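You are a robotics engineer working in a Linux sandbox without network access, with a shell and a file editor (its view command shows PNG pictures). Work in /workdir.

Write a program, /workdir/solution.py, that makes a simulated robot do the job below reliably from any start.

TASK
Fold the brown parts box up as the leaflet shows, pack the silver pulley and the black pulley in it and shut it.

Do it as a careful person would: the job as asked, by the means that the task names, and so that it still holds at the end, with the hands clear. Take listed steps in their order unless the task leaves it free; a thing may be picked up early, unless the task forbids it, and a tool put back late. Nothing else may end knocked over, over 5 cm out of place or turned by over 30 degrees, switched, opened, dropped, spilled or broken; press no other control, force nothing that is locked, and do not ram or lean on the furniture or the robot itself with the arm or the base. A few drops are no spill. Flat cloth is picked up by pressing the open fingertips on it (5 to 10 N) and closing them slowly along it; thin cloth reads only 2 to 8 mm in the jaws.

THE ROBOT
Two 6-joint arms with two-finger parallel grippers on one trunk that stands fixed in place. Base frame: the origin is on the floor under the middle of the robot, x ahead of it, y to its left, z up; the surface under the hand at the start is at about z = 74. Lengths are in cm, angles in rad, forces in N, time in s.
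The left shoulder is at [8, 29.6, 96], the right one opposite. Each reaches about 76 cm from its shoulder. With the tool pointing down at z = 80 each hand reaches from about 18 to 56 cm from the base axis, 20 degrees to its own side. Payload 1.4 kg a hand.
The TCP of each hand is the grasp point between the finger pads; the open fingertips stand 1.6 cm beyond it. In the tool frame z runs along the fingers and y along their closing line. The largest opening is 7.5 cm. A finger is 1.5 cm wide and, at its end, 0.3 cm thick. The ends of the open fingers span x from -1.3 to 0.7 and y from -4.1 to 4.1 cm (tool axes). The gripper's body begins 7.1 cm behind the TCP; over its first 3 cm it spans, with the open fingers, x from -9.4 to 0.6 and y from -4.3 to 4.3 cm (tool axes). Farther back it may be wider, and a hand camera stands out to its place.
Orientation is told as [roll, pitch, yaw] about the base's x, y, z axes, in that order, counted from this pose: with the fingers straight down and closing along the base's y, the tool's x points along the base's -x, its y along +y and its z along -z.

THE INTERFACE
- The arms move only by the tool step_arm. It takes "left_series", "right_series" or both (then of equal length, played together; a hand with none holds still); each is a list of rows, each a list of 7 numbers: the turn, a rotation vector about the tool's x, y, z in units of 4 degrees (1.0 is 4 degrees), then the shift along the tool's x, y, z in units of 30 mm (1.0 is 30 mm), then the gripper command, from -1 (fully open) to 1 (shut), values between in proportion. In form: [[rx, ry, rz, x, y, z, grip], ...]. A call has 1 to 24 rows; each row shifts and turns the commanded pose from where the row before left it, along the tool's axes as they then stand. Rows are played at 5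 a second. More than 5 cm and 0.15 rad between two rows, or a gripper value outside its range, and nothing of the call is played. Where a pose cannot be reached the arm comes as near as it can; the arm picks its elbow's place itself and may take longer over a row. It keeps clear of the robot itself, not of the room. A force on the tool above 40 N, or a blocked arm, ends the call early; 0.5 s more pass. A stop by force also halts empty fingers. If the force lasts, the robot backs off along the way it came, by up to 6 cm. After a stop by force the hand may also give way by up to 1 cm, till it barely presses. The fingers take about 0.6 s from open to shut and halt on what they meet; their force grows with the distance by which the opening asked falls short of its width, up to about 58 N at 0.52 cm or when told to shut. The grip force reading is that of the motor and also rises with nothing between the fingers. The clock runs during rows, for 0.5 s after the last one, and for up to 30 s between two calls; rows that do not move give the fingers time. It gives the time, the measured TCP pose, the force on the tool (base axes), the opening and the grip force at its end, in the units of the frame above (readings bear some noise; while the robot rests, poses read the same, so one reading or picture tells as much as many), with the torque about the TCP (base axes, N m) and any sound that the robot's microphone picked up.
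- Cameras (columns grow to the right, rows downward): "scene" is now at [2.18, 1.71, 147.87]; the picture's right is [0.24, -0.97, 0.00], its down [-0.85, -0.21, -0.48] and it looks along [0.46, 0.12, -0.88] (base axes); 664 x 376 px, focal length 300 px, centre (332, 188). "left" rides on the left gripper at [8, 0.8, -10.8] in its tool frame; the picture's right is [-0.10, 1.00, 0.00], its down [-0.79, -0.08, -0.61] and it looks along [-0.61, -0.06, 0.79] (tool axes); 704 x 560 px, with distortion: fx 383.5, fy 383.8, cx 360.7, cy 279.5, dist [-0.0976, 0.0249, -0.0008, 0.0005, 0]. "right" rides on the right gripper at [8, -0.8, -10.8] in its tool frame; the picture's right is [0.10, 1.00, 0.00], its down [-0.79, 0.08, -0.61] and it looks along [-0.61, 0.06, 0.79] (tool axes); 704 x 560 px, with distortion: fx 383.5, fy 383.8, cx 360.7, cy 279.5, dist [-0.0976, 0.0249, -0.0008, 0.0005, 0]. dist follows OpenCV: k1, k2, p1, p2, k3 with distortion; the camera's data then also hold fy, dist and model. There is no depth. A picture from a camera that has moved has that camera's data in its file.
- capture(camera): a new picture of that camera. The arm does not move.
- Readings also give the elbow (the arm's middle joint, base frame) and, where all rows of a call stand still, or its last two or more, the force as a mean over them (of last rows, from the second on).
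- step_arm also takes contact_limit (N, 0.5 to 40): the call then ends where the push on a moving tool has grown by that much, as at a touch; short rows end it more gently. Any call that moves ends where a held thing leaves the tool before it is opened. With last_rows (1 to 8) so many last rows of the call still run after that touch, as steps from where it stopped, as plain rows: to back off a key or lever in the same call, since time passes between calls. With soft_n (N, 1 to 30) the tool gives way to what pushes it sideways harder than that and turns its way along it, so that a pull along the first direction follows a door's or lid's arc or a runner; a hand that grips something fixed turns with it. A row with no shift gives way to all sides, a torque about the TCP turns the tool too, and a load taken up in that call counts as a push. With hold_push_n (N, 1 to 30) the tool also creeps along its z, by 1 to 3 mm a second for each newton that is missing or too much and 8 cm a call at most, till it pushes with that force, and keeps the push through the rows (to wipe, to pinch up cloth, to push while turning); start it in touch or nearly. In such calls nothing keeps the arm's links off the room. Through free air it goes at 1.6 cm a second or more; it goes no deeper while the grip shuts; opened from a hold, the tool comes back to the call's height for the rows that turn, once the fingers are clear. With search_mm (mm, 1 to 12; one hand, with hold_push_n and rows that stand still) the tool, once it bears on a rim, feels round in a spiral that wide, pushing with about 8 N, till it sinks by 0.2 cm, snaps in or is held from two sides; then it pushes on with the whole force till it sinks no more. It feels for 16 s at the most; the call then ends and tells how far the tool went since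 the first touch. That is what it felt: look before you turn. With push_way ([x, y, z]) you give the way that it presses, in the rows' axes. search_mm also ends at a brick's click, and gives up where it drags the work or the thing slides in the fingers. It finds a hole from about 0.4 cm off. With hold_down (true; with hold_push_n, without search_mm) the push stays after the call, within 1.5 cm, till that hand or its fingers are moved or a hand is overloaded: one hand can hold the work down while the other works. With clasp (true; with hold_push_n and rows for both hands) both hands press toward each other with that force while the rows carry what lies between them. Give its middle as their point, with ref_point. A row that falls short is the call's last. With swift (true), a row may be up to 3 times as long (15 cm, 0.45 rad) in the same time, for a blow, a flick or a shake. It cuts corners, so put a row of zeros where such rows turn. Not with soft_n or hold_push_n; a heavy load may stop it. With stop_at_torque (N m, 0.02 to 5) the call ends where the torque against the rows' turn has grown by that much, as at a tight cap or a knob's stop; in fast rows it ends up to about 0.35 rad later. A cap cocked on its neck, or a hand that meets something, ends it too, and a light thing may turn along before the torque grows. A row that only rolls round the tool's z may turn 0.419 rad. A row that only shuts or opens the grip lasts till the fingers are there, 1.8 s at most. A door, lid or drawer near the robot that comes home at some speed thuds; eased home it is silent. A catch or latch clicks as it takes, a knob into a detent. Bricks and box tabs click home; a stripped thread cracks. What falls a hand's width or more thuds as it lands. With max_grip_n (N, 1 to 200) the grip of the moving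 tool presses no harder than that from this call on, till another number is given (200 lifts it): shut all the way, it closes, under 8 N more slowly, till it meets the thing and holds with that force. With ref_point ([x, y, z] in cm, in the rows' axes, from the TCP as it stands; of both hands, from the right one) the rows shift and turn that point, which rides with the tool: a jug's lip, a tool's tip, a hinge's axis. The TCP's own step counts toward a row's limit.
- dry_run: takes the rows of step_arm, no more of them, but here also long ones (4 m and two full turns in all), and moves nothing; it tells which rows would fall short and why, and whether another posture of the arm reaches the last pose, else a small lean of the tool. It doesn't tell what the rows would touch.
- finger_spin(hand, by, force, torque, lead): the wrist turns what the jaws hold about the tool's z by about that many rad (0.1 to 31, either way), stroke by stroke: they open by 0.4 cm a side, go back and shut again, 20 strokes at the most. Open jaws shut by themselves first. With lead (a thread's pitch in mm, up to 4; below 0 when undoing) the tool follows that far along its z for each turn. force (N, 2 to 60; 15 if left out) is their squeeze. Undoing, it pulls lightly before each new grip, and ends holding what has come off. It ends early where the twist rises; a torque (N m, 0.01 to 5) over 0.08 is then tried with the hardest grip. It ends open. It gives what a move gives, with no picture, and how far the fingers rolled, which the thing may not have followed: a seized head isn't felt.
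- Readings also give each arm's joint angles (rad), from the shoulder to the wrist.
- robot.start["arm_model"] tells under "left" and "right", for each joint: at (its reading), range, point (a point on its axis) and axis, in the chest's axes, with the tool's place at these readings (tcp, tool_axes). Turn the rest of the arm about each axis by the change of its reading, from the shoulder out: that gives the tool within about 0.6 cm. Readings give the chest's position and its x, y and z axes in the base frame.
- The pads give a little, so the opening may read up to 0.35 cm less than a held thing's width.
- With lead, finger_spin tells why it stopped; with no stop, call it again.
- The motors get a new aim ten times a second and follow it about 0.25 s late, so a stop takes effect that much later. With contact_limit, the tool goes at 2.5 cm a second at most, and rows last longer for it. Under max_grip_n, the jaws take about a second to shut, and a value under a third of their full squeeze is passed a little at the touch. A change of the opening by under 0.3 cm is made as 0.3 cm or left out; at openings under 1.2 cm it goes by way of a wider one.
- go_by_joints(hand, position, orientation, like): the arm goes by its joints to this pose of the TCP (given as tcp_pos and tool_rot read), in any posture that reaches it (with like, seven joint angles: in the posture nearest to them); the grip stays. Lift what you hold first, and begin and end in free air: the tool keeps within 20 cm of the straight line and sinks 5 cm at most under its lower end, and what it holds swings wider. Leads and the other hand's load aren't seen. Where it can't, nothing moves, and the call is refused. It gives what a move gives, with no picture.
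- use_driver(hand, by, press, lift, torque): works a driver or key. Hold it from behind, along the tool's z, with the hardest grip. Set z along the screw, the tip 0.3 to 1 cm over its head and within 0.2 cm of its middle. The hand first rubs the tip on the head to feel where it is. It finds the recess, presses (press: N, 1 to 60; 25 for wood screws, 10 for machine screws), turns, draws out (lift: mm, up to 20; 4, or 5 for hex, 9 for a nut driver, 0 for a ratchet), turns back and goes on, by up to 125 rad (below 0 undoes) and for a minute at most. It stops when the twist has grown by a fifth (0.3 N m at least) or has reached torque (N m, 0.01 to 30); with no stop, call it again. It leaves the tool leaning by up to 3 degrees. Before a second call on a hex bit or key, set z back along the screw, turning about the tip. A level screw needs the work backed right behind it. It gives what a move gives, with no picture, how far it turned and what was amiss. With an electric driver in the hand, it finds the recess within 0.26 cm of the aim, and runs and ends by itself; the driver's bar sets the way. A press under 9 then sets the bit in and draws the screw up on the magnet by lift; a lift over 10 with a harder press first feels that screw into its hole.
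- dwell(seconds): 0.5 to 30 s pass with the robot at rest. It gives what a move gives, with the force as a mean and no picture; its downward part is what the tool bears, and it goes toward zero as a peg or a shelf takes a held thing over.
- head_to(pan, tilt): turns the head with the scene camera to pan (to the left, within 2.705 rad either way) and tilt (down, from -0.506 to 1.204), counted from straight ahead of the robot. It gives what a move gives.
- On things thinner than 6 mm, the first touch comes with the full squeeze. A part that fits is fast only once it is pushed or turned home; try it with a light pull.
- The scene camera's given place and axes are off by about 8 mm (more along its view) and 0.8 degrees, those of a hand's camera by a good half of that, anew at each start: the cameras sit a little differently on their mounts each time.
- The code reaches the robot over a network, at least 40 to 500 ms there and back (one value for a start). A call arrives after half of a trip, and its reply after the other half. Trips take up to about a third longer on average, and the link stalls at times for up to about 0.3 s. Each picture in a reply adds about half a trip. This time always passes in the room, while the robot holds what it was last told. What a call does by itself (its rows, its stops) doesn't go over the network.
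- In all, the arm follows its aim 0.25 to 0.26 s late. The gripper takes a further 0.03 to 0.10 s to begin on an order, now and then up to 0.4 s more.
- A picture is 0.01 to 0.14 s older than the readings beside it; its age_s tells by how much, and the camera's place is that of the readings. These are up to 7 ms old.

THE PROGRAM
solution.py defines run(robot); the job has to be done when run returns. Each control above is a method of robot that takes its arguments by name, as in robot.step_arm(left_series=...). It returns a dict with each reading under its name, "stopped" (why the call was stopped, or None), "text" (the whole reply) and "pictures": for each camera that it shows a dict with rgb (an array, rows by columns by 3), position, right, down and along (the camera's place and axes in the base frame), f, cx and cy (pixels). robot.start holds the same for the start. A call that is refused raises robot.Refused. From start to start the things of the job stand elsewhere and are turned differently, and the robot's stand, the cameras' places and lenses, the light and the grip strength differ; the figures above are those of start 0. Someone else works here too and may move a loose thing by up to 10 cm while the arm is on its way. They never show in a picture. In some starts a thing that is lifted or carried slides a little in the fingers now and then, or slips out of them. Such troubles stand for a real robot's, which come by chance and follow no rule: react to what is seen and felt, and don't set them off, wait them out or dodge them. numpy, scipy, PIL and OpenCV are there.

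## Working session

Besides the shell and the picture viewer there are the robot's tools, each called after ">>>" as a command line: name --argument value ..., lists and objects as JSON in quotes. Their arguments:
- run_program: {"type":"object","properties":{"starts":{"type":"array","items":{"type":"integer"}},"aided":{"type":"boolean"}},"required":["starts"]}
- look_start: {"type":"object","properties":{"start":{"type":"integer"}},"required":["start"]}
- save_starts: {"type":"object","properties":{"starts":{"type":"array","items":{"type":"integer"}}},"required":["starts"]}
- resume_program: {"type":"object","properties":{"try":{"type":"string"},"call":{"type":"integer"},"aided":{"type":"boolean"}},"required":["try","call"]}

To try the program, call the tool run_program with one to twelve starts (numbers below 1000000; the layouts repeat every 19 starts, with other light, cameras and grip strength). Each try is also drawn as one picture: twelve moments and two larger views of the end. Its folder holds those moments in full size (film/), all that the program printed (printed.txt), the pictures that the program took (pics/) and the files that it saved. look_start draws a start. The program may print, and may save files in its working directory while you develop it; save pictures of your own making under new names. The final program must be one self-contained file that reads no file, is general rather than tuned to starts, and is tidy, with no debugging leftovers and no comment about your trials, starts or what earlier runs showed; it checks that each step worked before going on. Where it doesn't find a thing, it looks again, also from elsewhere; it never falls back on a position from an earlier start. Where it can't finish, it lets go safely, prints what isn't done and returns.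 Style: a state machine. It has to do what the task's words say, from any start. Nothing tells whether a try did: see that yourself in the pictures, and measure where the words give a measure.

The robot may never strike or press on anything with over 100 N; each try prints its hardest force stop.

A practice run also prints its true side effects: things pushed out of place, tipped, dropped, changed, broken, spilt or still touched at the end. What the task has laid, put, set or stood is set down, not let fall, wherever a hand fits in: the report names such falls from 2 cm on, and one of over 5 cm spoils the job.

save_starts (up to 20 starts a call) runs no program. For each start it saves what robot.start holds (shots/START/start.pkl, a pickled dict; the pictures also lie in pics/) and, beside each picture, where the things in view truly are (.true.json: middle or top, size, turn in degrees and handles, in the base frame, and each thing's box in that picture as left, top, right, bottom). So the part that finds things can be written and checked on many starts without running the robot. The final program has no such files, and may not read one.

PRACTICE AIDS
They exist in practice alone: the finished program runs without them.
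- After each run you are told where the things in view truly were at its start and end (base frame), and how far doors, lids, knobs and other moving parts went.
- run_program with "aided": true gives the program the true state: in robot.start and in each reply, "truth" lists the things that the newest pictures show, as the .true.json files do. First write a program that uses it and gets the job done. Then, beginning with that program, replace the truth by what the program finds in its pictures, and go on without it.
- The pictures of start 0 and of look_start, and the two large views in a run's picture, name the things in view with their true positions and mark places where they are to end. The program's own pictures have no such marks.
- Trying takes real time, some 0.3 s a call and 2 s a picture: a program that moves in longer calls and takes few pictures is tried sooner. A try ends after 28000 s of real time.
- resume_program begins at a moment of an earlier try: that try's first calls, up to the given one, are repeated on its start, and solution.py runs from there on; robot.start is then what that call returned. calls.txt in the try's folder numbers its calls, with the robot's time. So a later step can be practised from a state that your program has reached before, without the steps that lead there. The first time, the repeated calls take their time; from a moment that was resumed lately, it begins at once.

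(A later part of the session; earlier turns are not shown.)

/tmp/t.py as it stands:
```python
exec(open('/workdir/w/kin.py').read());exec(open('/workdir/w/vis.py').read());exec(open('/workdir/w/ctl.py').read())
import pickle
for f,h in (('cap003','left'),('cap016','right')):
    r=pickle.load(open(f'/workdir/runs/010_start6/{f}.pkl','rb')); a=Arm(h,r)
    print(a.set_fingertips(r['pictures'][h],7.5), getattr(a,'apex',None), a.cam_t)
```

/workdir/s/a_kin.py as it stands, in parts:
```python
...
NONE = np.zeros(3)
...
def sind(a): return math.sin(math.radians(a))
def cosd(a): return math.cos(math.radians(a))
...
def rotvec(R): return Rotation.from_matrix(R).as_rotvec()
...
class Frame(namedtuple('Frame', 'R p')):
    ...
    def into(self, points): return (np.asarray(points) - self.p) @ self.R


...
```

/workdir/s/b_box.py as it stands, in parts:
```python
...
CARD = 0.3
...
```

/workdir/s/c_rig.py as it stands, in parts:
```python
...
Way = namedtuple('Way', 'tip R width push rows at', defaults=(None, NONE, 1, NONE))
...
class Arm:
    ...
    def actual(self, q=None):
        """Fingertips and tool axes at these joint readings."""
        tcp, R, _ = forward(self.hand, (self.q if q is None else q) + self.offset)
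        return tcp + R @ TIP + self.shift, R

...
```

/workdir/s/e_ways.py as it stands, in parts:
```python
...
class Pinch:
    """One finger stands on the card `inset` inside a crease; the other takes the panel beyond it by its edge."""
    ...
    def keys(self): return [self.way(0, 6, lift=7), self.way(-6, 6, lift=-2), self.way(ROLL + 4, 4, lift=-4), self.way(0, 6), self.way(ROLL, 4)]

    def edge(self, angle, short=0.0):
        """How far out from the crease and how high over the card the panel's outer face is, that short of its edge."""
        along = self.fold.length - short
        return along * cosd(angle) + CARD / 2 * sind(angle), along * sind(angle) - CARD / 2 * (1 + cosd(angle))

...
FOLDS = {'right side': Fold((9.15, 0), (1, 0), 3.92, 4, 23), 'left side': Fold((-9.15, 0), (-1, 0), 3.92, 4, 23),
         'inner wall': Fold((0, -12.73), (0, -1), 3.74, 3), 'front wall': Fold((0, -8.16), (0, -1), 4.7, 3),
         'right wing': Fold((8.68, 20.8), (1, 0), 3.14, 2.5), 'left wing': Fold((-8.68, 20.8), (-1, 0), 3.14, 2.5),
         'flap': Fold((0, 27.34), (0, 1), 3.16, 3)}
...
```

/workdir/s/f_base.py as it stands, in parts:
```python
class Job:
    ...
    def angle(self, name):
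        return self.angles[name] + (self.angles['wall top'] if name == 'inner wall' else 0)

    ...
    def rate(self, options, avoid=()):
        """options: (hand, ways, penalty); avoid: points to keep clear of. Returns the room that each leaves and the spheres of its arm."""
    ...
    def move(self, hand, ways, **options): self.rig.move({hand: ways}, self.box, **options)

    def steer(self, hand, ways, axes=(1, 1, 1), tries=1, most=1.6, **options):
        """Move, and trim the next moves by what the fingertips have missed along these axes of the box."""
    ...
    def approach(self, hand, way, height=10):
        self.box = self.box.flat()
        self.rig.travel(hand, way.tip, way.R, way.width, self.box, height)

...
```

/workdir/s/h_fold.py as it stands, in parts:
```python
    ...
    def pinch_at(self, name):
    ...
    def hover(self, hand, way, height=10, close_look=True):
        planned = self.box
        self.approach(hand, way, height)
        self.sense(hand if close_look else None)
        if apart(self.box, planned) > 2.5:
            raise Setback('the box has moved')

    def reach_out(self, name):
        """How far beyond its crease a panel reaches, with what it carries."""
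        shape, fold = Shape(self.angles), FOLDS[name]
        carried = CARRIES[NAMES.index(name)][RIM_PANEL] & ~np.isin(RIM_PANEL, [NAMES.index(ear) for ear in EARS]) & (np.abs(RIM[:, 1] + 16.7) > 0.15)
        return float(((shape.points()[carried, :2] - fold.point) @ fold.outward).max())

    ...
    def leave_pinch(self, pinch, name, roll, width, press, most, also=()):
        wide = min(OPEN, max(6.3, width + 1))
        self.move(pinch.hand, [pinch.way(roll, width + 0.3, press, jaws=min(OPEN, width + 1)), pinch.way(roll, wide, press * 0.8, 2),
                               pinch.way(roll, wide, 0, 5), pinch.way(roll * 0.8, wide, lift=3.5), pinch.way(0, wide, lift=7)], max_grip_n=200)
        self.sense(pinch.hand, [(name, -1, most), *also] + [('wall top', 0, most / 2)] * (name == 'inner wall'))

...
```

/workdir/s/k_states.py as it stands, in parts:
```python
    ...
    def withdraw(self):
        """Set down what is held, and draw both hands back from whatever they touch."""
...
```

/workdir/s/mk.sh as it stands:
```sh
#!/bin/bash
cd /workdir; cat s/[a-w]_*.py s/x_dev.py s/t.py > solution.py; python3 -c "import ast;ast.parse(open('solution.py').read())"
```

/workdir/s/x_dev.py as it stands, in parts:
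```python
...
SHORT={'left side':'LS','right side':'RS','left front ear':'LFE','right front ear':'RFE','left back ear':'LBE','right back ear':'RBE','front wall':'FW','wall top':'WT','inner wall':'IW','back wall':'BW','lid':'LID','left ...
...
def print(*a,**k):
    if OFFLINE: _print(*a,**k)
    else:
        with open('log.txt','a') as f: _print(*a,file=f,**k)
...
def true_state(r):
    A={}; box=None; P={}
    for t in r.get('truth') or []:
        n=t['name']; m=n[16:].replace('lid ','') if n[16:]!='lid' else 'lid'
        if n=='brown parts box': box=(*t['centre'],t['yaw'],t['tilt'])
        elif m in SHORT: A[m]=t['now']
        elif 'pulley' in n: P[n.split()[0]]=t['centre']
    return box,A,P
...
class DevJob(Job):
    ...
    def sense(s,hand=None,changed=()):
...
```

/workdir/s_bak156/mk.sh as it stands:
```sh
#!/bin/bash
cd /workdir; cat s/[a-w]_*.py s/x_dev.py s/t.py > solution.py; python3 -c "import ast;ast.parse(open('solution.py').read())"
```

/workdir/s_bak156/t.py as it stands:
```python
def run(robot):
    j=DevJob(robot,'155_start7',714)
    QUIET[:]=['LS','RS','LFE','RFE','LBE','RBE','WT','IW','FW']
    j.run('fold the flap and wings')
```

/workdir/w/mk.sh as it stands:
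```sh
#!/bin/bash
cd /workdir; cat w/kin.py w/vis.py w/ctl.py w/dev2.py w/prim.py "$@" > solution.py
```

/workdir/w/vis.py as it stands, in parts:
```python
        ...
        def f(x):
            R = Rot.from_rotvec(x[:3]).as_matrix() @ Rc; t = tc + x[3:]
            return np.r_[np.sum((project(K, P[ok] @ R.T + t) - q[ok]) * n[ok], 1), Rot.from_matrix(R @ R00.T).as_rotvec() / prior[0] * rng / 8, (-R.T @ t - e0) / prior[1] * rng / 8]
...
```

View /workdir/start0/pics/000_scene.png

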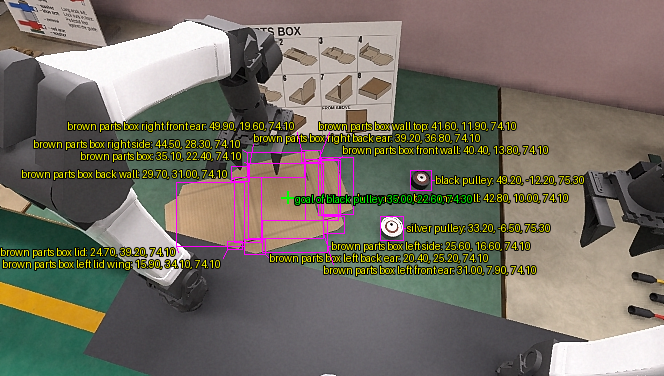

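```bash
cd /workdir; cat > w/bite_t.py <<'EOF'
def pop(self,name,hand='left',along=4,flip=None,pitch=0,press=26,dipk=20,inset=1.0,g0=10,slide=3,top=6,outer=0):
    fold=FOLDS[name]; arm=self.arms[hand]
    ps=[Pinch(fold,hand,along,f,pitch) for f in (0,1)]
    pinch=ps[int(np.argmax(self.rate([(hand,p.keys(),0) for p in ps])[0]))] if flip is None else ps[flip]
    pinch.inset=inset; span=inset+fold.length
    dip,clear=-dipk/span,inset+self.reach_out(name)+0.8-span
    def sliding(aside, lift, push=NONE, rows=1):
        way = pinch.way(min(dip,-34/span), span, lift=lift)
        return Way(way.tip + pinch.out * aside, way.R, span, push, rows)
    def A():
        a=true_state(self.r)[1]; return a.get(name,-1)+(a.get('wall top',0) if name=='inner wall' else 0)
    if np.linalg.norm(arm.goal[0]-self.box.out(pinch.way(0,span).tip))>6 or np.linalg.norm(rotvec(arm.goal[1].T@self.box.R@pinch.R))>0.6: self.approach(hand,pinch.way(0,span,lift=5))
    self.steer(hand,[sliding(clear,1.2),sliding(clear,1.2,rows=2)],max_grip_n=200)
    self.move(hand,[sliding(clear,0,-Z*slide,4),sliding(-0.3,0,-Z*slide-pinch.out*3,5)])
    z0=self.box.into(arm.actual()[0])[2]-self.box.into(arm.goal[0])[2]
    at=pinch.out*span/2*outer
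    self.move(hand,[pinch.way(dip,span,press/3,3)._replace(at=at),pinch.way(dip,span,press,2)._replace(at=at),pinch.way(dip,span,press,jaws=0)._replace(at=at),pinch.way(dip,span,press,6,jaws=0)._replace(at=at)],max_grip_n=g0)
    z1=self.box.into(arm.actual()[0])[2]-self.box.into(arm.goal[0])[2]
    rl=math.degrees(rotvec(arm.actual()[1]@(self.box.R@pinch.R).T)@self.box.R@pinch.axis)
    out='z%.2f %.2f roll%.1f w%.2f g%.0f |'%(z0,z1,rl,arm.opening,arm.squeeze); span=arm.opening
    self.move(hand,[pinch.way(r,span,press,2,jaws=0) for r in (0,top)])
    out+=' %.1f(w%.2f g%.0f)'%(A(),arm.opening,arm.squeeze)
    for g in (15,20,26,34,50):
        if arm.opening<fold.length-0.6 or A()<2: break
        if g<=g0: continue
        self.move(hand,[pinch.way(top,span,press,4,jaws=0)],max_grip_n=g)
        out+=' %.1f(w%.2f g%.0f)'%(A(),arm.opening,arm.squeeze)
    self.move(hand,[pinch.way(0,span,press/3,3,jaws=span+0.5),pinch.way(0,span+0.5,0,3),pinch.way(0,span+0.5,lift=2)],max_grip_n=200)
    return out
def pops(j,name,variants):
    for k in variants:
        try:
            b0=true_state(j.r)[0]; out=pop(j,name,**k); b1=true_state(j.r)[0]
            print('POP',name,k,out)
            if b0 and b1 and (abs(b0[0]-b1[0])+abs(b0[1]-b1[1])>0.35 or abs(b0[2]-b1[2])>1.5): j.move(k.get('hand','left'),[Way(j.box.into(j.arms[k.get('hand','left')].goal[0])+Z*6,j.box.R.T@j.arms[k.get('hand','left')].goal[1])]); j.sense(k.get('hand','left'))
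        except Setback as e: print('POP',name,k,e); j.withdraw(); j.sense()
EOF
cp w/bite_t.py s/t.py; cat >> s/t.py <<'EOF'
def run(robot):
    j=DevJob(robot,'158_start29',159)
    p=j.pinch_at('right side'); j.hover('left',p.way(0,5,lift=7))
    pops(j,'right side',[{},dict(dipk=35),dict(dipk=20,outer=0.7),dict(dipk=50,outer=0.5,g0=15),dict(pitch=12),dict(pitch=-12),dict(pitch=22),dict(pitch=-24),dict(inset=2.5),dict(press=16),dict(press=34),dict(along=0),dict(along=-4),dict(slide=7)])
EOF
sh s/mk.sh
```

```text
(no output)
```

>>> resume_program --try "158_start29" --call 159 --aided true

```text
start 29: the program ran to its end; ended at 783 s after 125 calls; force stops 0; side effects: none; picture: runs/162_start29/film.png
truly, at the start (base frame, cm): brown parts box middle [34.3, 7.8, 74.1], turned -15.0 degrees; silver pulley middle [45.6, -18.8, 75.3], turned -70.0 degrees; brown parts box inside top [34.4, 8.0, 74.3], turned -15.0 degrees; black pulley middle [54.8, -14.5, 75.3], turned 177.0 degrees; brown parts box left side middle [23.6, 10.7, 74.1], turned to 0.0 degrees (shut 90.0, open 0.0); brown parts box inner wall middle [30.5, -6.3, 74.1], turned to 0.0 degrees (shut 90.0, open 0.0); brown parts box left front ear middle [21.0, 0.8, 74.1], turned to 0.0 degrees (shut 90.0, open 0.0); brown parts box wall top middle [31.1, -4.2, 74.1], turned to 0.0 degrees (shut 90.0, open 0.0); brown parts box right front ear middle [42.4, -4.9, 74.1], turned to 0.0 degrees (shut 90.0, open 0.0); brown parts box left back ear middle [26.2, 20.4, 74.1], turned to 0.0 degrees (shut 90.0, open 0.0); brown parts box front wall middle [31.7, -2.0, 74.1], turned to -0.0 degrees (shut 90.0, open 0.0); brown parts box back wall middle [36.9, 17.6, 74.1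], turned to -0.0 degrees (shut 90.0, open 0.0); brown parts box right side middle [45.1, 4.9, 74.1], turned to 0.0 degrees (shut 90.0, open 0.0); brown parts box left lid wing middle [29.7, 29.8, 74.1], turned to 0.0 degrees (shut 90.0, open 0.0); brown parts box lid middle [39.4, 26.9, 74.1], turned to 0.0 degrees (shut 90.0, open 0.0); brown parts box right back ear middle [47.6, 14.7, 74.1], turned to 0.0 degrees (shut 90.0, open 0.0)
truly, at the end (base frame, cm): brown parts box middle [32.9, 8.0, 74.2], turned -16.0 degrees; silver pulley middle [29.4, -28.1, 75.3], turned -69.0 degrees; brown parts box inside top [32.9, 8.2, 74.3], turned -16.0 degrees; black pulley middle [41.1, -28.0, 75.3], turned 177.0 degrees; brown parts box right side middle [43.6, 5.0, 74.2], turned to 0.0 degrees (shut 90.0, open 0.0); brown parts box right front ear middle [40.8, -4.8, 74.2], turned to 1.3 degrees (shut 90.0, open 0.0); brown parts box front wall middle [30.1, -1.8, 74.2], turned to 0.2 degrees (shut 90.0, open 0.0); brown parts box wall top middle [29.5, -4.0, 74.2], turned to -0.0 degrees (shut 90.0, open 0.0); brown parts box right back ear middle [46.2, 14.7, 74.2], turned to 1.3 degrees (shut 90.0, open 0.0); brown parts box inner wall middle [28.9, -6.1, 74.2], turned to -0.0 degrees (shut 90.0, open 0.0); brown parts box back wall middle [35.6, 17.8, 74.1], turned to -0.0 degrees (shut 90.0, open 0.0); brown parts box left side middle [22.1, 11.0, 74.2], turned to 0.1 degrees (shut 90.0, open 0.0); brown parts box left front ear middle [19.4, 1.1, 74.2], turned to 0.1 degrees (shut 90.0, open 0.0); brown parts box left back ear middle [24.9, 20.7, 74.2], turned to 0.1 degrees (shut 90.0, open 0.0); brown parts box lid middle [38.2, 27.0, 74.1], turned to 0.0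 degrees (shut 90.0, open 0.0); brown parts box left lid wing middle [28.4, 30.0, 74.2], turned to 0.0 degrees (shut 90.0, open 0.0)
truly, parts that move: brown parts box left side turns from 90 (shut) to 0 (open) degrees: 0 at the start, 0 to 0.1 on the way, 0.1 at the end; brown parts box inner wall turns from 90 (shut) to 0 (open) degrees: 0 at the start, 0 to 0 on the way, -0 at the end; brown parts box left front ear turns from 90 (shut) to 0 (open) degrees: 0 at the start, 0 to 0.1 on the way, 0.1 at the end; brown parts box wall top turns from 90 (shut) to 0 (open) degrees: 0 at the start, 0 to 0 on the way, -0 at the end; brown parts box right front ear turns from 90 (shut) to 0 (open) degrees: 0 at the start, 0 to 1.3 on the way, 1.3 at the end; brown parts box left back ear turns from 90 (shut) to 0 (open) degrees: 0 at the start, 0 to 0.1 on the way, 0.1 at the end; brown parts box front wall turns from 90 (shut) to 0 (open) degrees: -0 at the start, -0 to 0.2 on the way, 0.2 at the end; brown parts box back wall turns from 90 (shut) to 0 (open) degrees: -0 at the start, -0 to 0.1 on the way, -0 at the end
```

```bash
cd /workdir; grep POP runs/162*/log.txt | cut -c1-200
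```

```text
POP right side {} z0.19 -0.57 roll-4.2 w4.35 g8 | 9.7(w4.05 g8) 9.8(w4.05 g17) 9.8(w4.05 g16) 0.0(w1.19 g0)
POP right side {'dipk': 35} z0.17 -0.41 roll-5.9 w2.52 g8 | 0.0(w0.00 g22)
POP right side {'dipk': 20, 'outer': 0.7} z0.20 -0.46 roll-4.8 w3.40 g12 | 0.0(w1.90 g0)
POP right side {'dipk': 50, 'outer': 0.5, 'g0': 15} z0.32 -0.23 roll-5.3 w3.30 g13 | 0.0(w1.50 g0)
POP right side {'pitch': 12} z0.13 -0.53 roll-3.6 w3.98 g8 | 10.7(w3.94 g7) 10.6(w3.81 g9) 0.0(w1.73 g0)
POP right side {'pitch': -12} z0.21 -0.37 roll-3.5 w4.11 g13 | 12.0(w4.08 g10) 12.1(w4.08 g10) 12.1(w4.05 g17) 0.0(w1.39 g0)
POP right side {'pitch': 22} z0.08 -0.47 roll-3.5 w3.71 g10 | 0.0(w1.56 g0)
POP right side {'pitch': -24} z0.27 -0.46 roll-3.4 w4.28 g8 | 0.3(w2.89 g0)
POP right side {'inset': 2.5} z0.17 -0.43 roll-3.3 w5.58 g12 | 0.0(w4.39 g0)
POP right side {'press': 16} z0.12 -0.16 roll-2.9 w4.15 g12 | 11.8(w4.11 g9) 11.8(w4.11 g9) 0.0(w1.94 g0)
POP right side {'press': 34} z0.19 -0.94 roll-4.3 w3.94 g12 | 11.0(w3.91 g10) 11.3(w3.91 g17) 11.3(w3.88 g17) 11.5(w3.88 g24) 0.1(w0.00 g6)
POP right side {'along': 0} z0.17 -0.42 roll-4.0 w3.71 g10 | 11.0(w3.71 g8) 10.8(w3.64 g15) 10.8(w3.60 g17) 10.8(w3.60 g24) 10.9(w3.57 g34) 11.0(w3.57 g47)
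POP right side {'along': -4} z0.09 -0.43 roll-3.9 w4.18 g13 | 12.0(w4.15 g10) 12.0(w4.15 g9) 12.0(w4.15 g17) 0.1(w1.43 g0)
POP right side {'slide': 7} z0.12 -0.30 roll-3.4 w3.57 g13 | 9.2(w3.57 g13) 0.0(w0.00 g8)
```

```bash
cd /workdir; cat > w/bite_t.py <<'EOF'
def pop(self,name,press=30,dipk=20,inset=2.8,shut=1.2,g0=10,g1=10,slide=3,rolls=(0,4,8,12,16,20,24,28),rows=2):
    fold=FOLDS[name]; pinch=self.pinch_at(name); hand=pinch.hand; arm=self.arms[hand]
    pinch.inset=inset; span=inset+fold.length
    clear=inset+self.reach_out(name)+0.7-span
    def sliding(aside, lift, push=NONE, rows=1):
        way = pinch.way(-34/span, span, lift=lift)
        return Way(way.tip + pinch.out * aside, way.R, span, push, rows)
    def A():
        a=true_state(self.r)[1]; return a.get(name,-1)+(a.get('wall top',0) if name=='inner wall' else 0)
    def inner():
        tip,R=arm.actual(); return -((self.box.into(tip)-pinch.point)@pinch.out-arm.opening/2*abs(R[:,1]@self.box.R@pinch.out))
    def S(): return ' %.0f(w%.1f i%.1f g%.0f)'%(A(),arm.opening,inner(),arm.squeeze)
    self.hover(hand,pinch.way(0,span,lift=7))
    self.steer(hand,[sliding(clear,5),sliding(clear,1.2),sliding(clear,1.2,rows=2)],max_grip_n=200)
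    self.move(hand,[sliding(clear,0,-Z*slide,4),sliding(0,0,-Z*slide-pinch.out*3,5)])
    self.move(hand,[pinch.way(-dipk/span,span,press/3,3),pinch.way(-dipk/span,span,press,2)])
    out=hand[0]+S()
    pinch.inset-=shut; span-=shut
    self.move(hand,[pinch.way(-dipk/span,span,press,3)]); out+=S()
    self.move(hand,[pinch.way(-dipk/span,span,press,jaws=0),pinch.way(-dipk/span,span,press,4,jaws=0)],max_grip_n=g0); out+=S()+' |'
    for r in rolls:
        span=arm.opening; pinch.inset=span-fold.length+0.2
        self.move(hand,[pinch.way(r,span,press,rows,jaws=0)],max_grip_n=g1); out+=S()
        if arm.opening<fold.length-0.6 or (r>=8 and A()<2): break
    self.leave_pinch(pinch,name,r,span,press,50)
    return out+' rest %.0f'%A()
PANELS6=['right side','left side','inner wall','flap','right wing','left wing']
def pops(j,variants,names=PANELS6):
    for k in variants:
        print('POP',k)
        for name in names:
            if j.angle(name)>7: continue
            try: print('POP',SHORT[name],pop(j,name,**k))
            except Setback as e: print('POP',name,str(e)[:90]); j.withdraw(); j.sense()
EOF
cp w/bite_t.py s/t.py; cat >> s/t.py <<'EOF'
def run(robot):
    j=DevJob(robot,'158_start29',159)
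    pops(j,[{},dict(g0=15,g1=15)],['right side','inner wall','flap','right wing','left wing'])
EOF
sh s/mk.sh
```

```text
(no output)
```

>>> resume_program --try "158_start29" --call 159 --aided true

```text
start 29: the program ran to its end; ended at 775 s after 160 calls; force stops 0; side effects: none; picture: runs/163_start29/film.png
truly, at the start (base frame, cm): brown parts box middle [34.3, 7.8, 74.1], turned -15.0 degrees; silver pulley middle [45.6, -18.8, 75.3], turned -70.0 degrees; brown parts box inside top [34.4, 8.0, 74.3], turned -15.0 degrees; black pulley middle [54.8, -14.5, 75.3], turned 177.0 degrees; brown parts box left side middle [23.6, 10.7, 74.1], turned to 0.0 degrees (shut 90.0, open 0.0); brown parts box inner wall middle [30.5, -6.3, 74.1], turned to 0.0 degrees (shut 90.0, open 0.0); brown parts box left front ear middle [21.0, 0.8, 74.1], turned to 0.0 degrees (shut 90.0, open 0.0); brown parts box wall top middle [31.1, -4.2, 74.1], turned to 0.0 degrees (shut 90.0, open 0.0); brown parts box right front ear middle [42.4, -4.9, 74.1], turned to 0.0 degrees (shut 90.0, open 0.0); brown parts box left back ear middle [26.2, 20.4, 74.1], turned to 0.0 degrees (shut 90.0, open 0.0); brown parts box front wall middle [31.7, -2.0, 74.1], turned to -0.0 degrees (shut 90.0, open 0.0); brown parts box back wall middle [36.9, 17.6, 74.1], turned to -0.0 degrees (shut 90.0, open 0.0); brown parts box right side middle [45.1, 4.9, 74.1], turned to 0.0 degrees (shut 90.0, open 0.0); brown parts box left lid wing middle [29.7, 29.8, 74.1], turned to 0.0 degrees (shut 90.0, open 0.0); brown parts box lid middle [39.4, 26.9, 74.1], turned to 0.0 degrees (shut 90.0, open 0.0); brown parts box right back ear middle [47.6, 14.7, 74.1], turned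 to 0.0 degrees (shut 90.0, open 0.0)
truly, at the end (base frame, cm): brown parts box middle [37.3, 6.7, 74.2], turned -7.0 degrees; silver pulley middle [29.4, -28.1, 75.3], turned -69.0 degrees; brown parts box inside top [37.3, 6.8, 74.3], turned -7.0 degrees; black pulley middle [41.1, -28.0, 75.3], turned 177.0 degrees; brown parts box left lid wing middle [29.5, 27.7, 74.2], turned to 0.3 degrees (shut 90.0, open 0.0); brown parts box left back ear middle [27.5, 17.9, 74.2], turned to 0.0 degrees (shut 90.0, open 0.0); brown parts box lid middle [39.6, 26.3, 74.1], turned to 0.1 degrees (shut 90.0, open 0.0); brown parts box back wall middle [38.5, 16.7, 74.2], turned to -0.1 degrees (shut 90.0, open 0.0); brown parts box lid flap middle [40.7, 35.4, 74.3], turned to 3.9 degrees (shut 90.0, open 0.0); brown parts box left side middle [26.3, 8.0, 74.2], turned to 0.0 degrees (shut 90.0, open 0.0); brown parts box right lid wing middle [49.7, 25.3, 74.4], turned to 11.6 degrees (shut 90.0, open 0.0); brown parts box right back ear middle [49.5, 15.4, 74.2], turned to 0.2 degrees (shut 90.0, open 0.0); brown parts box right side middle [48.3, 5.4, 74.2], turned to 0.1 degrees (shut 90.0, open 0.0); brown parts box left front ear middle [25.1, -2.2, 74.2], turned to 0.1 degrees (shut 90.0, open 0.0); brown parts box front wall middle [36.1, -3.4, 74.2], turned to -0.2 degrees (shut 90.0, open 0.0); brown parts box wall top middle [35.8, -5.7, 74.2], turned to 6.7 degrees (shut 90.0, open 0.0)
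truly, parts that move: brown parts box left side turns from 90 (shut) to 0 (open) degrees: 0 at the start, 0 to 0 on the way, 0 at the end; brown parts box inner wall turns from 90 (shut) to 0 (open) degrees: 0 at the start, -1.2 to 18.8 on the way, 3.1 at the end; brown parts box left front ear turns from 90 (shut) to 0 (open) degrees: 0 at the start, 0 to 0.1 on the way, 0.1 at the end; brown parts box wall top turns from 90 (shut) to 0 (open) degrees: 0 at the start, 0 to 24.6 on the way, 6.7 at the end; brown parts box right front ear turns from 90 (shut) to 0 (open) degrees: 0 at the start, 0 to 0 on the way, 0 at the end; brown parts box left back ear turns from 90 (shut) to 0 (open) degrees: 0 at the start, 0 to 0 on the way, 0 at the end; brown parts box front wall turns from 90 (shut) to 0 (open) degrees: -0 at the start, -0.2 to -0 on the way, -0.2 at the end; brown parts box back wall turns from 90 (shut) to 0 (open) degrees: -0 at the start, -0.1 to 0.1 on the way, -0.1 at the end
```

```bash
cd /workdir; grep POP runs/163*/log.txt | cut -c1-300
```

```text
POP {}
POP RS l 0(w6.7 i2.5 g0) 0(w5.5 i2.0 g0) 0(w5.1 i1.7 g7) | 4(w5.0 i1.7 g22) 9(w5.0 i1.6 g11) 0(w4.8 i1.6 g0) rest 0
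POP IW l 0(w6.4 i2.6 g0) 0(w5.3 i1.7 g1) 0(w5.2 i1.6 g8) | 2(w5.2 i1.7 g8) 9(w5.1 i1.6 g6) 15(w5.1 i1.6 g13) 20(w5.1 i1.6 g11) 25(w5.0 i1.6 g8) 30(w5.0 i1.5 g6) 34(w4.9 i1.5 g10) 39(w4.9 i1.5 g7) rest 5
POP FL l 0(w6.0 i2.4 g0) 0(w4.9 i1.6 g10) 0(w4.9 i1.6 g10) | 2(w4.9 i1.8 g9) 11(w4.9 i1.6 g7) 0(w3.3 i1.4 g0) rest 0
POP RW l 0(w6.0 i2.7 g0) 0(w4.7 i2.1 g0) 0(w4.2 i1.7 g9) | 5(w4.2 i1.6 g7) 9(w4.2 i1.5 g7) 1(w2.5 i1.6 g0) rest 1
POP LW l 0(w5.9 i1.5 g0) 0(w4.8 i1.0 g2) 0(w4.3 i0.6 g11) | 5(w4.3 i0.8 g9) 11(w4.3 i0.6 g8) 0(w2.8 i0.4 g0) rest 0
POP {'g0': 15, 'g1': 15}
POP RS l 0(w6.7 i2.8 g0) 0(w5.5 i2.0 g0) 0(w4.9 i1.5 g16) | 4(w4.9 i1.6 g15) 9(w4.9 i1.5 g14) 14(w4.9 i1.4 g12) 0(w3.0 i1.3 g0) rest 0
POP IW l 5(w6.6 i2.6 g0) 6(w5.3 i1.6 g0) 7(w4.7 i1.3 g9) | 10(w4.7 i1.3 g17) 15(w4.7 i1.2 g15) 20(w4.6 i1.2 g14) 25(w4.6 i1.1 g13) 29(w4.6 i1.1 g11) 33(w4.0 i0.5 g16) 36(w4.0 i0.6 g15) 40(w4.0 i0.6 g14) rest 10
POP FL l 0(w6.0 i2.4 g0) 0(w4.9 i1.6 g10) 0(w4.9 i1.6 g10) | 3(w4.9 i1.8 g10) 12(w4.9 i1.7 g16) 18(w4.8 i1.7 g14) 4(w3.3 i1.4 g0) 4(w1.1 i1.2 g0) rest 4
POP RW l 1(w5.9 i2.7 g0) 1(w4.7 i2.2 g0) 1(w4.2 i1.7 g11) | 6(w4.2 i1.7 g10) 12(w4.2 i1.6 g9) 17(w4.2 i1.6 g16) 23(w4.1 i1.7 g14) 28(w4.1 i1.8 g11) 12(w2.8 i1.4 g0) 12(w0.0 i1.3 g24) rest 12
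POP LW l 0(w5.8 i1.5 g0) 0(w4.7 i1.0 g0) 0(w4.2 i0.4 g11) | 4(w4.2 i0.7 g11) 10(w4.2 i0.4 g9) 0(w1.9 i0.3 g0) rest 0
```

```bash
cd /workdir; cat > w/bite_t.py <<'EOF'
def pop(self,name,press=30,dipk=20,shut=0.9,P=4,mode='slide',g=16,slide=3,n=7,theta=42,end=0.7):
    fold=FOLDS[name]; pinch=self.pinch_at(name); hand=pinch.hand; arm=self.arms[hand]
    out0=pinch.edge(max(self.angle(name),0))[0]
    span=7.4 if mode=='slide' else 2.8+out0; pinch.inset=span-out0
    clear=self.reach_out(name)+0.7-out0
    def sliding(aside, lift, push=NONE, rows=1):
        way = pinch.way(-34/span, span, lift=lift)
        return Way(way.tip + pinch.out * aside, way.R, span, push, rows)
    def A():
        a=true_state(self.r)[1]; return a.get(name,-1)+(a.get('wall top',0) if name=='inner wall' else 0)
    def inner():
        tip,R=arm.actual(); return -((self.box.into(tip)-pinch.point)@pinch.out-arm.opening/2*abs(R[:,1]@self.box.R@pinch.out))
    def S(): return ' %.0f(w%.1f i%.1f g%.0f)'%(A(),arm.opening,inner(),arm.squeeze)
    def W(roll,width,rows=1,jaws=None,k=1): return pinch.way(roll,width,press,rows,jaws)._replace(push=-Z*press-pinch.out*P*k)
    self.hover(hand,pinch.way(0,span,lift=7)); b0=true_state(self.r)[0]
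    self.steer(hand,[sliding(clear,5),sliding(clear,1.2),sliding(clear,1.2,rows=2)],max_grip_n=200)
    self.move(hand,[sliding(clear,0,-Z*slide,4),sliding(0,0,-Z*slide-pinch.out*3,5)])
    self.move(hand,[pinch.way(-dipk/span,span,press/3,3),W(-dipk/span,span,2,k=0.5)])
    out=hand[0]+S(); dip=-dipk/span
    if mode=='slide':
        ways=[]; i0=pinch.inset
        for t in (1,2,3):
            pinch.inset=i0-shut*t/3; ways.append(W(dip,pinch.inset+out0))
        i0=pinch.inset; 
        for t in np.arange(1,n+1)/n:
            pinch.inset=i0+t*(end-i0); a=theta*t; o=fold.length*cosd(a)+pinch.inset; u=fold.length*sind(a)-CARD
            r=math.degrees(math.atan2(u,o)); span=math.hypot(o,u); ways.append(W(r,span))
        self.move(hand,ways,pace=4); out+=S()
        self.move(hand,[W(r,span,4,jaws=0)],max_grip_n=12); out+=S()
    else:
        pinch.inset-=shut; span-=shut
        self.move(hand,[W(dip,span,3)])
        self.move(hand,[W(dip,span,jaws=0),W(dip,span,4,jaws=0)],max_grip_n=g); out+=S()+' |'
        span=arm.opening; pinch.inset=span-fold.length+0.2; r=28
        self.move(hand,[W(r,span,1,jaws=0) for r in range(0,29,4)]); out+=S()
    self.leave_pinch(pinch,name,r,span,press,50); b1=true_state(self.r)[0]
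    return out+' rest %.0f moved %s'%(A(),b0 and b1 and (np.array(b1)-b0)[:3].round(1))
PANELS6=['right side','left side','inner wall','flap','right wing','left wing']
def pops(j,variants,names=PANELS6):
    for k in variants:
        print('POP',k)
        for name in names:
            if j.angle(name)>7: continue
            try: print('POP',SHORT[name],pop(j,name,**k))
            except Setback as e: print('POP',name,str(e)[:90]); j.withdraw(); j.sense()
EOF
cp w/bite_t.py s/t.py; cat >> s/t.py <<'EOF'
def run(robot):
    j=DevJob(robot,'158_start29',159)
    pops(j,[{},dict(mode='hold',P=7)],['right side','inner wall','flap','right wing','left wing'])
EOF
sh s/mk.sh
```

```text
(no output)
```

>>> resume_program --try "158_start29" --call 159 --aided true

```text
start 29: the program ran to its end; ended at 715 s after 118 calls; force stops 1, the hardest at 40 N; side effects: none; picture: runs/164_start29/film.png
truly, at the start (base frame, cm): brown parts box middle [34.3, 7.8, 74.1], turned -15.0 degrees; silver pulley middle [45.6, -18.8, 75.3], turned -70.0 degrees; brown parts box inside top [34.4, 8.0, 74.3], turned -15.0 degrees; black pulley middle [54.8, -14.5, 75.3], turned 177.0 degrees; brown parts box left side middle [23.6, 10.7, 74.1], turned to 0.0 degrees (shut 90.0, open 0.0); brown parts box inner wall middle [30.5, -6.3, 74.1], turned to 0.0 degrees (shut 90.0, open 0.0); brown parts box left front ear middle [21.0, 0.8, 74.1], turned to 0.0 degrees (shut 90.0, open 0.0); brown parts box wall top middle [31.1, -4.2, 74.1], turned to 0.0 degrees (shut 90.0, open 0.0); brown parts box right front ear middle [42.4, -4.9, 74.1], turned to 0.0 degrees (shut 90.0, open 0.0); brown parts box left back ear middle [26.2, 20.4, 74.1], turned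 to 0.0 degrees (shut 90.0, open 0.0); brown parts box front wall middle [31.7, -2.0, 74.1], turned to -0.0 degrees (shut 90.0, open 0.0); brown parts box back wall middle [36.9, 17.6, 74.1], turned to -0.0 degrees (shut 90.0, open 0.0); brown parts box right side middle [45.1, 4.9, 74.1], turned to 0.0 degrees (shut 90.0, open 0.0); brown parts box left lid wing middle [29.7, 29.8, 74.1], turned to 0.0 degrees (shut 90.0, open 0.0); brown parts box lid middle [39.4, 26.9, 74.1], turned to 0.0 degrees (shut 90.0, open 0.0); brown parts box right back ear middle [47.6, 14.7, 74.1], turned to 0.0 degrees (shut 90.0, open 0.0)
truly, at the end (base frame, cm): brown parts box middle [36.4, 5.7, 74.2], turned -7.0 degrees; silver pulley middle [29.4, -28.1, 75.3], turned -69.0 degrees; brown parts box inside top [36.4, 5.8, 74.3], turned -7.0 degrees; black pulley middle [41.1, -28.0, 75.3], turned 177.0 degrees; brown parts box left lid wing middle [28.9, 26.8, 74.2], turned to 0.2 degrees (shut 90.0, open 0.0); brown parts box left back ear middle [26.7, 17.1, 74.2], turned to 0.1 degrees (shut 90.0, open 0.0); brown parts box lid middle [39.0, 25.2, 74.1], turned to 0.0 degrees (shut 90.0, open 0.0); brown parts box back wall middle [37.7, 15.7, 74.2], turned to -0.1 degrees (shut 90.0, open 0.0); brown parts box lid flap middle [40.2, 34.2, 74.7], turned to 20.9 degrees (shut 90.0, open 0.0); brown parts box left side middle [25.4, 7.1, 74.2], turned to 0.1 degrees (shut 90.0, open 0.0); brown parts box right lid wing middle [49.1, 24.2, 74.3], turned to 6.8 degrees (shut 90.0, open 0.0); brown parts box right back ear middle [48.7, 14.2, 74.6], turned to 0.1 degrees (shut 90.0, open 0.0); brown parts box right side middle [47.4, 4.2, 74.6], turned to 13.5 degrees (shut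 90.0, open 0.0); brown parts box left front ear middle [24.1, -3.1, 74.2], turned to 0.3 degrees (shut 90.0, open 0.0); brown parts box front wall middle [35.1, -4.4, 74.2], turned to -0.0 degrees (shut 90.0, open 0.0); brown parts box wall top middle [34.8, -6.6, 74.2], turned to 5.9 degrees (shut 90.0, open 0.0)
truly, parts that move: brown parts box left side turns from 90 (shut) to 0 (open) degrees: 0 at the start, 0 to 0.1 on the way, 0.1 at the end; brown parts box inner wall turns from 90 (shut) to 0 (open) degrees: 0 at the start, -1 to 0 on the way, -0.9 at the end; brown parts box left front ear turns from 90 (shut) to 0 (open) degrees: 0 at the start, 0 to 0.4 on the way, 0.3 at the end; brown parts box wall top turns from 90 (shut) to 0 (open) degrees: 0 at the start, 0 to 5.9 on the way, 5.9 at the end; brown parts box right front ear turns from 90 (shut) to 0 (open) degrees: 0 at the start, 0 to 0 on the way, 0 at the end; brown parts box left back ear turns from 90 (shut) to 0 (open) degrees: 0 at the start, 0 to 0.2 on the way, 0.1 at the end; brown parts box front wall turns from 90 (shut) to 0 (open) degrees: -0 at the start, -0 to 0.1 on the way, -0 at the end; brown parts box back wall turns from 90 (shut) to 0 (open) degrees: -0 at the start, -0.1 to 0.1 on the way, -0.1 at the end
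```

```bash
cd /workdir; grep POP runs/164*/log.txt | cut -c1-300
```

```text
POP {}
POP right side the move was cut short (stopped in row 6 (left hand): the force on the tool passed its lim
POP IW l 0(w7.4 i3.6 g0) 1(w4.0 i1.6 g0) 1(w0.0 i1.0 g46) rest 1 moved [ 0.1 -0.3  0. ]
POP FL l 0(w7.4 i3.7 g0) 1(w3.4 i1.9 g0) 1(w0.1 i1.4 g0) rest 1 moved [0. 0. 0.]
POP RW l 0(w7.3 i4.4 g0) 1(w3.4 i2.5 g0) 1(w0.0 i1.8 g32) rest 1 moved [0.3 0.  0. ]
POP LW l 0(w7.3 i3.0 g0) 0(w3.5 i2.2 g0) 0(w0.0 i1.7 g27) rest 0 moved [0.1 0.1 0. ]
POP {'mode': 'hold', 'P': 7}
POP RS l 0(w6.7 i3.0 g0) 0(w5.9 i3.1 g15) | 14(w4.3 i2.3 g0) rest 14 moved [-0.1  0.   0. ]
POP IW l 1(w6.5 i2.8 g0) 0(w5.6 i2.6 g14) | 5(w3.2 i1.8 g0) rest 5 moved [ 0.  -0.2  0. ]
POP FL l 2(w6.0 i2.5 g0) 2(w5.1 i2.2 g12) | 48(w4.1 i1.6 g5) rest 21 moved [ 0.  -0.4  0. ]
POP RW l 1(w6.0 i3.1 g0) 1(w5.2 i2.9 g14) | 7(w3.3 i2.0 g0) rest 7 moved [0.1 0.  0. ]
POP LW l 0(w5.9 i1.7 g0) 0(w5.0 i1.8 g10) | 0(w2.2 i1.7 g0) rest 0 moved [-0.1  0.1  0. ]
```

```bash
cd /workdir; python3 - <<'EOF'
import cv2,glob,numpy as np
ims=[cv2.imread(f) for f in sorted(glob.glob('runs/159_start29/snap_*.png'))]
out=[cv2.resize(i[215:335,250:500],None,fx=2.6,fy=2.6,interpolation=cv2.INTER_CUBIC) for i in ims[:4]]
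cv2.imwrite('w/a.png',np.vstack([np.hstack(out[:2]),np.hstack(out[2:4])]))
EOF
cut -c1-150 runs/159_start29/log.txt | head -12
```

```text
159 worth the right side 0.22 
159 pinch right side left [9.15 4.   0.3 ] 0.0 
  see 162 left [ 0.65  2.3  -0.17] 244/0.91 354/0.70
  163 l to [11.39  4.    1.2 ] err [ 0.29 -0.11  0.56] [ 0.4 -0.4 -0.1] w4.9/4.9 g0.0 F [0. 1. 0.]  B(36.5,6.2,-8.0,0)
  165 l to [10.09  4.    0.  ] err [ 0.86 -0.22  0.31] [-0.7 -2.2 -0.3] w4.9/4.9 g1.7 F [ 7. -1.  4.]  B(36.5,6.2,-8.0,0)
  167 l to [10.6   4.    0.13] err [ 0.38 -0.14 -0.23] [-0.7 -1.  -0.6] w4.9/4.9 g0.1 F [ 0. -0. 26.]  B(36.5,6.2,-8.0,0)
  169 l to [10.6   4.    0.13] err [ 0.05 -0.17 -0.23] [-0.6 -0.2 -0.6] w4.2/0.0 g21.7 F [ 0. -0. 26.]  B(36.5,6.2,-8.0,0)
  171 l to [9.92 4.   1.41] err [-0.77  0.03 -1.27] [-0.1  1.7 -0. ] w0.0/0.0 g46.6 F [-5. -1. 24.]  B(36.7,6.2,-8.0,0)
172 held right side 0.0  B(36.7,6.2,74.1,-8.0,0)
  see 175 left [ 0.73  2.19 -0.13] 232/0.93 344/0.64 RS=-0
```

View /workdir/w/a.png

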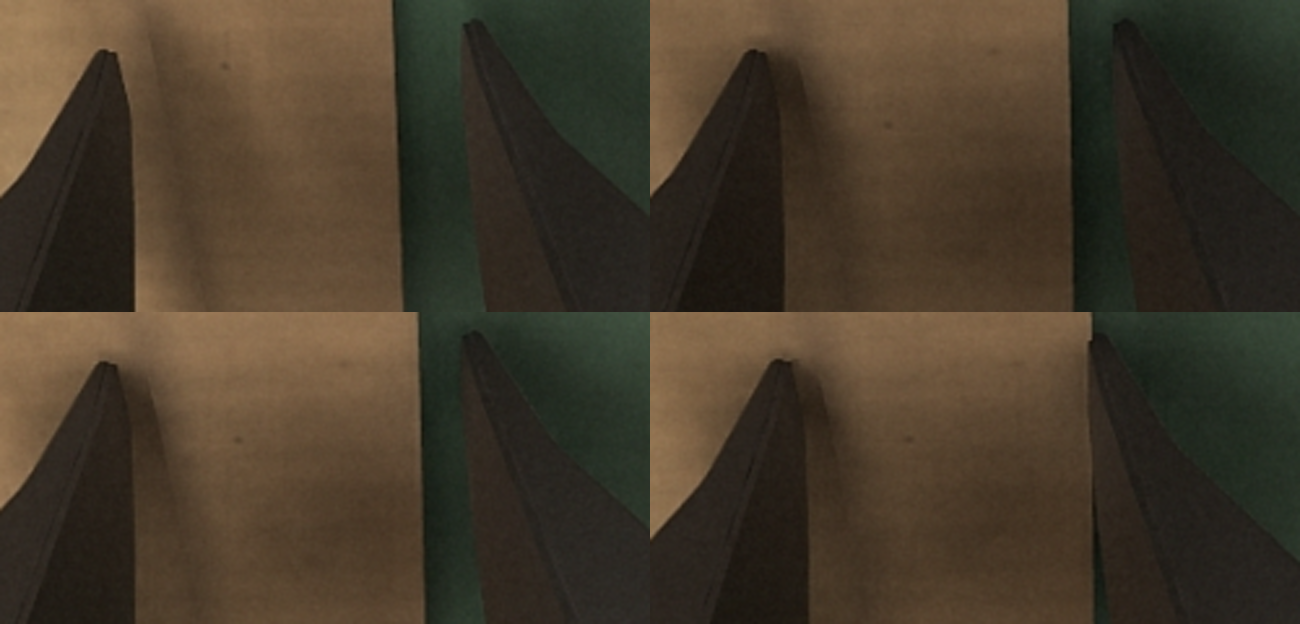

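```bash
cd /workdir; ls runs | tail -3; sed -n 60,141p s/a_kin.py
```

```text
162_start29
163_start29
164_start29
SIGN = {'left': 1, 'right': -1}
OTHER = {'left': 'right', 'right': 'left'}
LOWEST = vec(-2.583, -1.536, 0.035, -1.536, 0.035, -2.059)
HIGHEST = vec(3.019, 2.059, 3.054, 1.536, 3.107, 2.059)
STIFFNESS = vec(80, 80, 80, 10, 10, 10)         # N m per rad
UPPER_ARM, FOREARM, ELBOW_BEND, WRIST = 26.4, math.hypot(24.5, 6), math.atan2(6, 24.5), 7.4
FLANGE_TO_TCP = vec(-4.4, 0, -16.63)
TIP = vec(-0.27, 0, 1.82)                       # end of the fingers in the tool frame
APEX = vec(0.52, 0, 1.5)                        # the corner of a fingertip that the hand camera sees
# Spheres (x, y, z, radius; tool frame) round a hand, and the radii along the forearm and wrist.
HAND = np.array([[-.4, 1, -.39, 1.19], [-4.47, 1.73, -5.44, 1.03], [-2.13, 4.88, -6.69, 1.34], [-6.83, 4.81, -9.3, .3],
                 [-6.24, 1.21, -17.13, 5.43], [9.8, 1.2, -11.6, 1.7], [2.35, .47, -12.92, 1.4]])
HAND = np.r_[HAND, HAND * [1, -1, 1, 1]]
RADII = np.r_[HAND[:, 3], 5, 4.5, 4, 4, 4, 4.09, 3.37, 3.43]
BULK = np.r_[HAND[:, 2] < -6, [True] * 8]       # the spheres that are not on the fingers


def shoulder(hand): return vec(6, 30 * SIGN[hand], 96)


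def forward(hand, q):
    """TCP, tool axes and the Jacobian of the fingertips for six joint angles."""
    s = SIGN[hand]
    A = rot_z(-s * q[0])
    across, points = A[:, 1], [shoulder(hand), shoulder(hand) + 2 * A[:, 0]]
    for angle, link in ((q[1], (0, 0, UPPER_ARM)), (q[2] - math.pi / 2, (24.5, 0, 6)), (q[3] - math.pi / 2, (0, 0, -WRIST))):
        A = A @ rot_y(angle)
        points.append(points[-1] + A @ link)
    B = A @ rot_x(s * (q[4] - math.pi / 2)) @ rot_z(s * q[5])
    tcp, R = points[4] + B @ FLANGE_TO_TCP, B @ DOWN
    axes = np.array([-s * Z, across, across, across, s * A[:, 0], s * B[:, 2]])
    return tcp, R, np.c_[np.cross(axes, tcp + R @ TIP - np.array(points + points[4:])), axes].T


def inverse(hand, tcp, R):
    """Joint angles, their margin to the limits and the arm's spheres, for one pose or an array of poses."""
    s, A = SIGN[hand], R @ DOWN
    flange = tcp - A @ FLANGE_TO_TCP
    W = flange - shoulder(hand)
    azimuth = np.arctan2(W[..., 1], W[..., 0])
    c, n = np.cos(azimuth), np.sin(azimuth)
    ahead = c[..., None] * A[..., 0, :] + n[..., None] * A[..., 1, :]
    aside = c[..., None] * A[..., 1, :] - n[..., None] * A[..., 0, :]
    tilt = np.arctan2(ahead[..., 2], A[..., 2, 2])
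    r, z = np.hypot(W[..., 0], W[..., 1]) - 2 + WRIST * np.sin(tilt), W[..., 2] + WRIST * np.cos(tilt)
    span = np.hypot(r, z)
    bend = np.arccos(np.clip((span ** 2 - UPPER_ARM ** 2 - FOREARM ** 2) / (2 * UPPER_ARM * FOREARM), -1, 1))
    lift = np.arctan2(r, z) - np.arctan2(FOREARM * np.sin(bend), UPPER_ARM + FOREARM * np.cos(bend))
    q = np.stack([-s * azimuth, lift, bend + ELBOW_BEND, tilt - lift - bend - ELBOW_BEND + math.pi,
                  math.pi / 2 - s * np.arcsin(np.clip(aside[..., 2], -1, 1)), s * np.arctan2(aside[..., 0], aside[..., 1])], -1)
    margin = np.minimum(np.minimum(q - LOWEST, HIGHEST - q).min(-1), (UPPER_ARM + FOREARM - span) / 10)

    def point(r, z): return shoulder(hand) + np.stack([(r + 2) * c, (r + 2) * n, z], -1)
    elbow, wrist = point(UPPER_ARM * np.sin(lift), UPPER_ARM * np.cos(lift)), point(r, z)
    links = np.stack([elbow + t * (wrist - elbow) for t in np.linspace(0, 1, 6)] + [(wrist + flange) / 2, flange], -2)
    return q, margin, np.concatenate([tcp[..., None, :] + np.einsum('...ij,kj->...ki', R, HAND[:, :3]), links], -2)


def gap_to_body(spheres):
    """Clearance to the plate that carries both arms."""
    dx, dz = spheres[..., 0] - 17.6, np.abs(spheres[..., 2] - 83.5) - 2.8
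    return (np.hypot(np.maximum(dx, 0), np.maximum(dz, 0)) + np.minimum(np.maximum(dx, dz), 0) - RADII).min(-1)


def rooms_between(arm, others):
    """The room that an arm leaves to each of several others; any of them may take a number of postures."""
    distance = cdist(arm.reshape(-1, 3), others.reshape(-1, 3)).reshape(-1, len(RADII), others.size // 3).min(0) - RADII[:, None]
    return (distance.min(0).reshape(len(others), -1, len(RADII)) - RADII).min((1, 2)) / 20 - 0.18


def gap_to_hand(points, tips, R, widths):
    """Least clearance between some points and the fingers and body of a hand, for an array of poses."""
    x, y, z = np.moveaxis(np.einsum('...ji,...nj->...ni', R, points - tips[..., None, :]), -1, 0)
    aside = np.abs(y) - widths[..., None] / 2
    finger = np.max([z, x - 0.85, (-x - 0.75 + 0.8 * z) / 1.28, -aside, aside - 0.3 + 0.2 * z, -z - 9], 0)
    return np.minimum(finger, np.max([z + 8.9, x - 1, -x - 9.2, np.abs(y) - 4.9], 0)).min(-1)


def tip_drop(R, width):
    """How far the lowest corner of the fingertips lies under their middle."""
    return 0.7 * abs(R[2, 0]) + (width / 2 + 0.15) * abs(R[2, 1])
```

```bash
cd /workdir; cat > w/bite_t.py <<'EOF'
def pop(self,name,press=28,dip=-7,P=3,g=12,n=6,end=2,step=0.33,over=0.5,detail=True):
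    fold=FOLDS[name]; pinch=self.pinch_at(name); hand=pinch.hand; arm=self.arms[hand]
    out0=pinch.edge(max(self.angle(name),0))[0]
    pinch.inset=3.3; span=pinch.inset+out0
    clear=self.reach_out(name)+0.8-out0
    def sliding(aside, lift, push=NONE, rows=1):
        way = pinch.way(dip-1, span, lift=lift+span*sind(1-dip)-CARD)
        return Way(way.tip + pinch.out * aside, way.R, span, push, rows, pinch.out*span/2)
    def A():
        a=true_state(self.r)[1]; return a.get(name,-1)+(a.get('wall top',0) if name=='inner wall' else 0)
    def inner():
        tip,R=arm.actual(); return -((self.box.into(tip)-pinch.point)@pinch.out-arm.opening/2*abs(R[:,1]@self.box.R@pinch.out))
    def S(): return ' %.0f(w%.1f i%.1f g%.0f)'%(A(),arm.opening,inner(),arm.squeeze)
    def W(roll,width,rows=1,jaws=None,k=1): return pinch.way(roll,width,press,rows,jaws)._replace(push=-Z*press-pinch.out*P*k)
    self.hover(hand,pinch.way(0,span,lift=7)); b0=true_state(self.r)[0]
    self.steer(hand,[sliding(clear,5),sliding(clear,1.2),sliding(clear,1.2,rows=2)],max_grip_n=200)
    self.move(hand,[sliding(clear,0,-Z*4,4)])
    self.steer(hand,[sliding(-over,0,-Z*4-pinch.out*3,5)],axes=(1,1,0),tries=3)
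    out=hand[0]+S(); b1=true_state(self.r)[0]; out+=' pushed %s'%(b0 and b1 and (np.array(b1)-b0)[:3].round(1))
    pinch.point=pinch.point+pinch.out*(pinch.inset-inner()); arm.trim=NONE
    self.move(hand,[W(dip,span,4)._replace(at=pinch.out*span/4)]); out+=S()
    ways=[]
    for t in np.arange(1,n+1)/n:
        pinch.inset-=step; span-=step
        ways.append(W(dip+t*(end-dip),span)._replace(at=pinch.out*span*(0.25-0.75*t)))
    self.move(hand,ways); out+=S()+' |'
    if detail:
        for r in range(4,33,4):
            span=arm.opening; pinch.inset=span-fold.length+0.2
            self.move(hand,[W(r,span,2,jaws=0)],max_grip_n=g); out+=S()
            if arm.opening<fold.length-0.6 or (r>=8 and A()<2): break
    else:
        r=32; self.move(hand,[W(r,span,1,jaws=0) for r in range(4,33,4)],max_grip_n=g); out+=S()
    self.leave_pinch(pinch,name,r,span,press,50); b1=true_state(self.r)[0]
    return out+' rest %.0f moved %s'%(A(),b0 and b1 and (np.array(b1)-b0)[:3].round(1))
PANELS6=['right side','left side','inner wall','flap','right wing','left wing']
def pops(j,variants,names=PANELS6):
    for k in variants:
        print('POP',k)
        for name in names:
            if j.angle(name)>7: continue
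            try: print('POP',SHORT[name],pop(j,name,**k))
            except Setback as e: print('POP',name,str(e)[:90]); j.withdraw(); j.sense()
EOF
cp w/bite_t.py s/t.py; cat >> s/t.py <<'EOF'
def run(robot):
    j=DevJob(robot,'158_start29',159)
    pops(j,[{}],['right side','inner wall','flap','right wing','left wing'])
EOF
sh s/mk.sh
```

```text
(no output)
```

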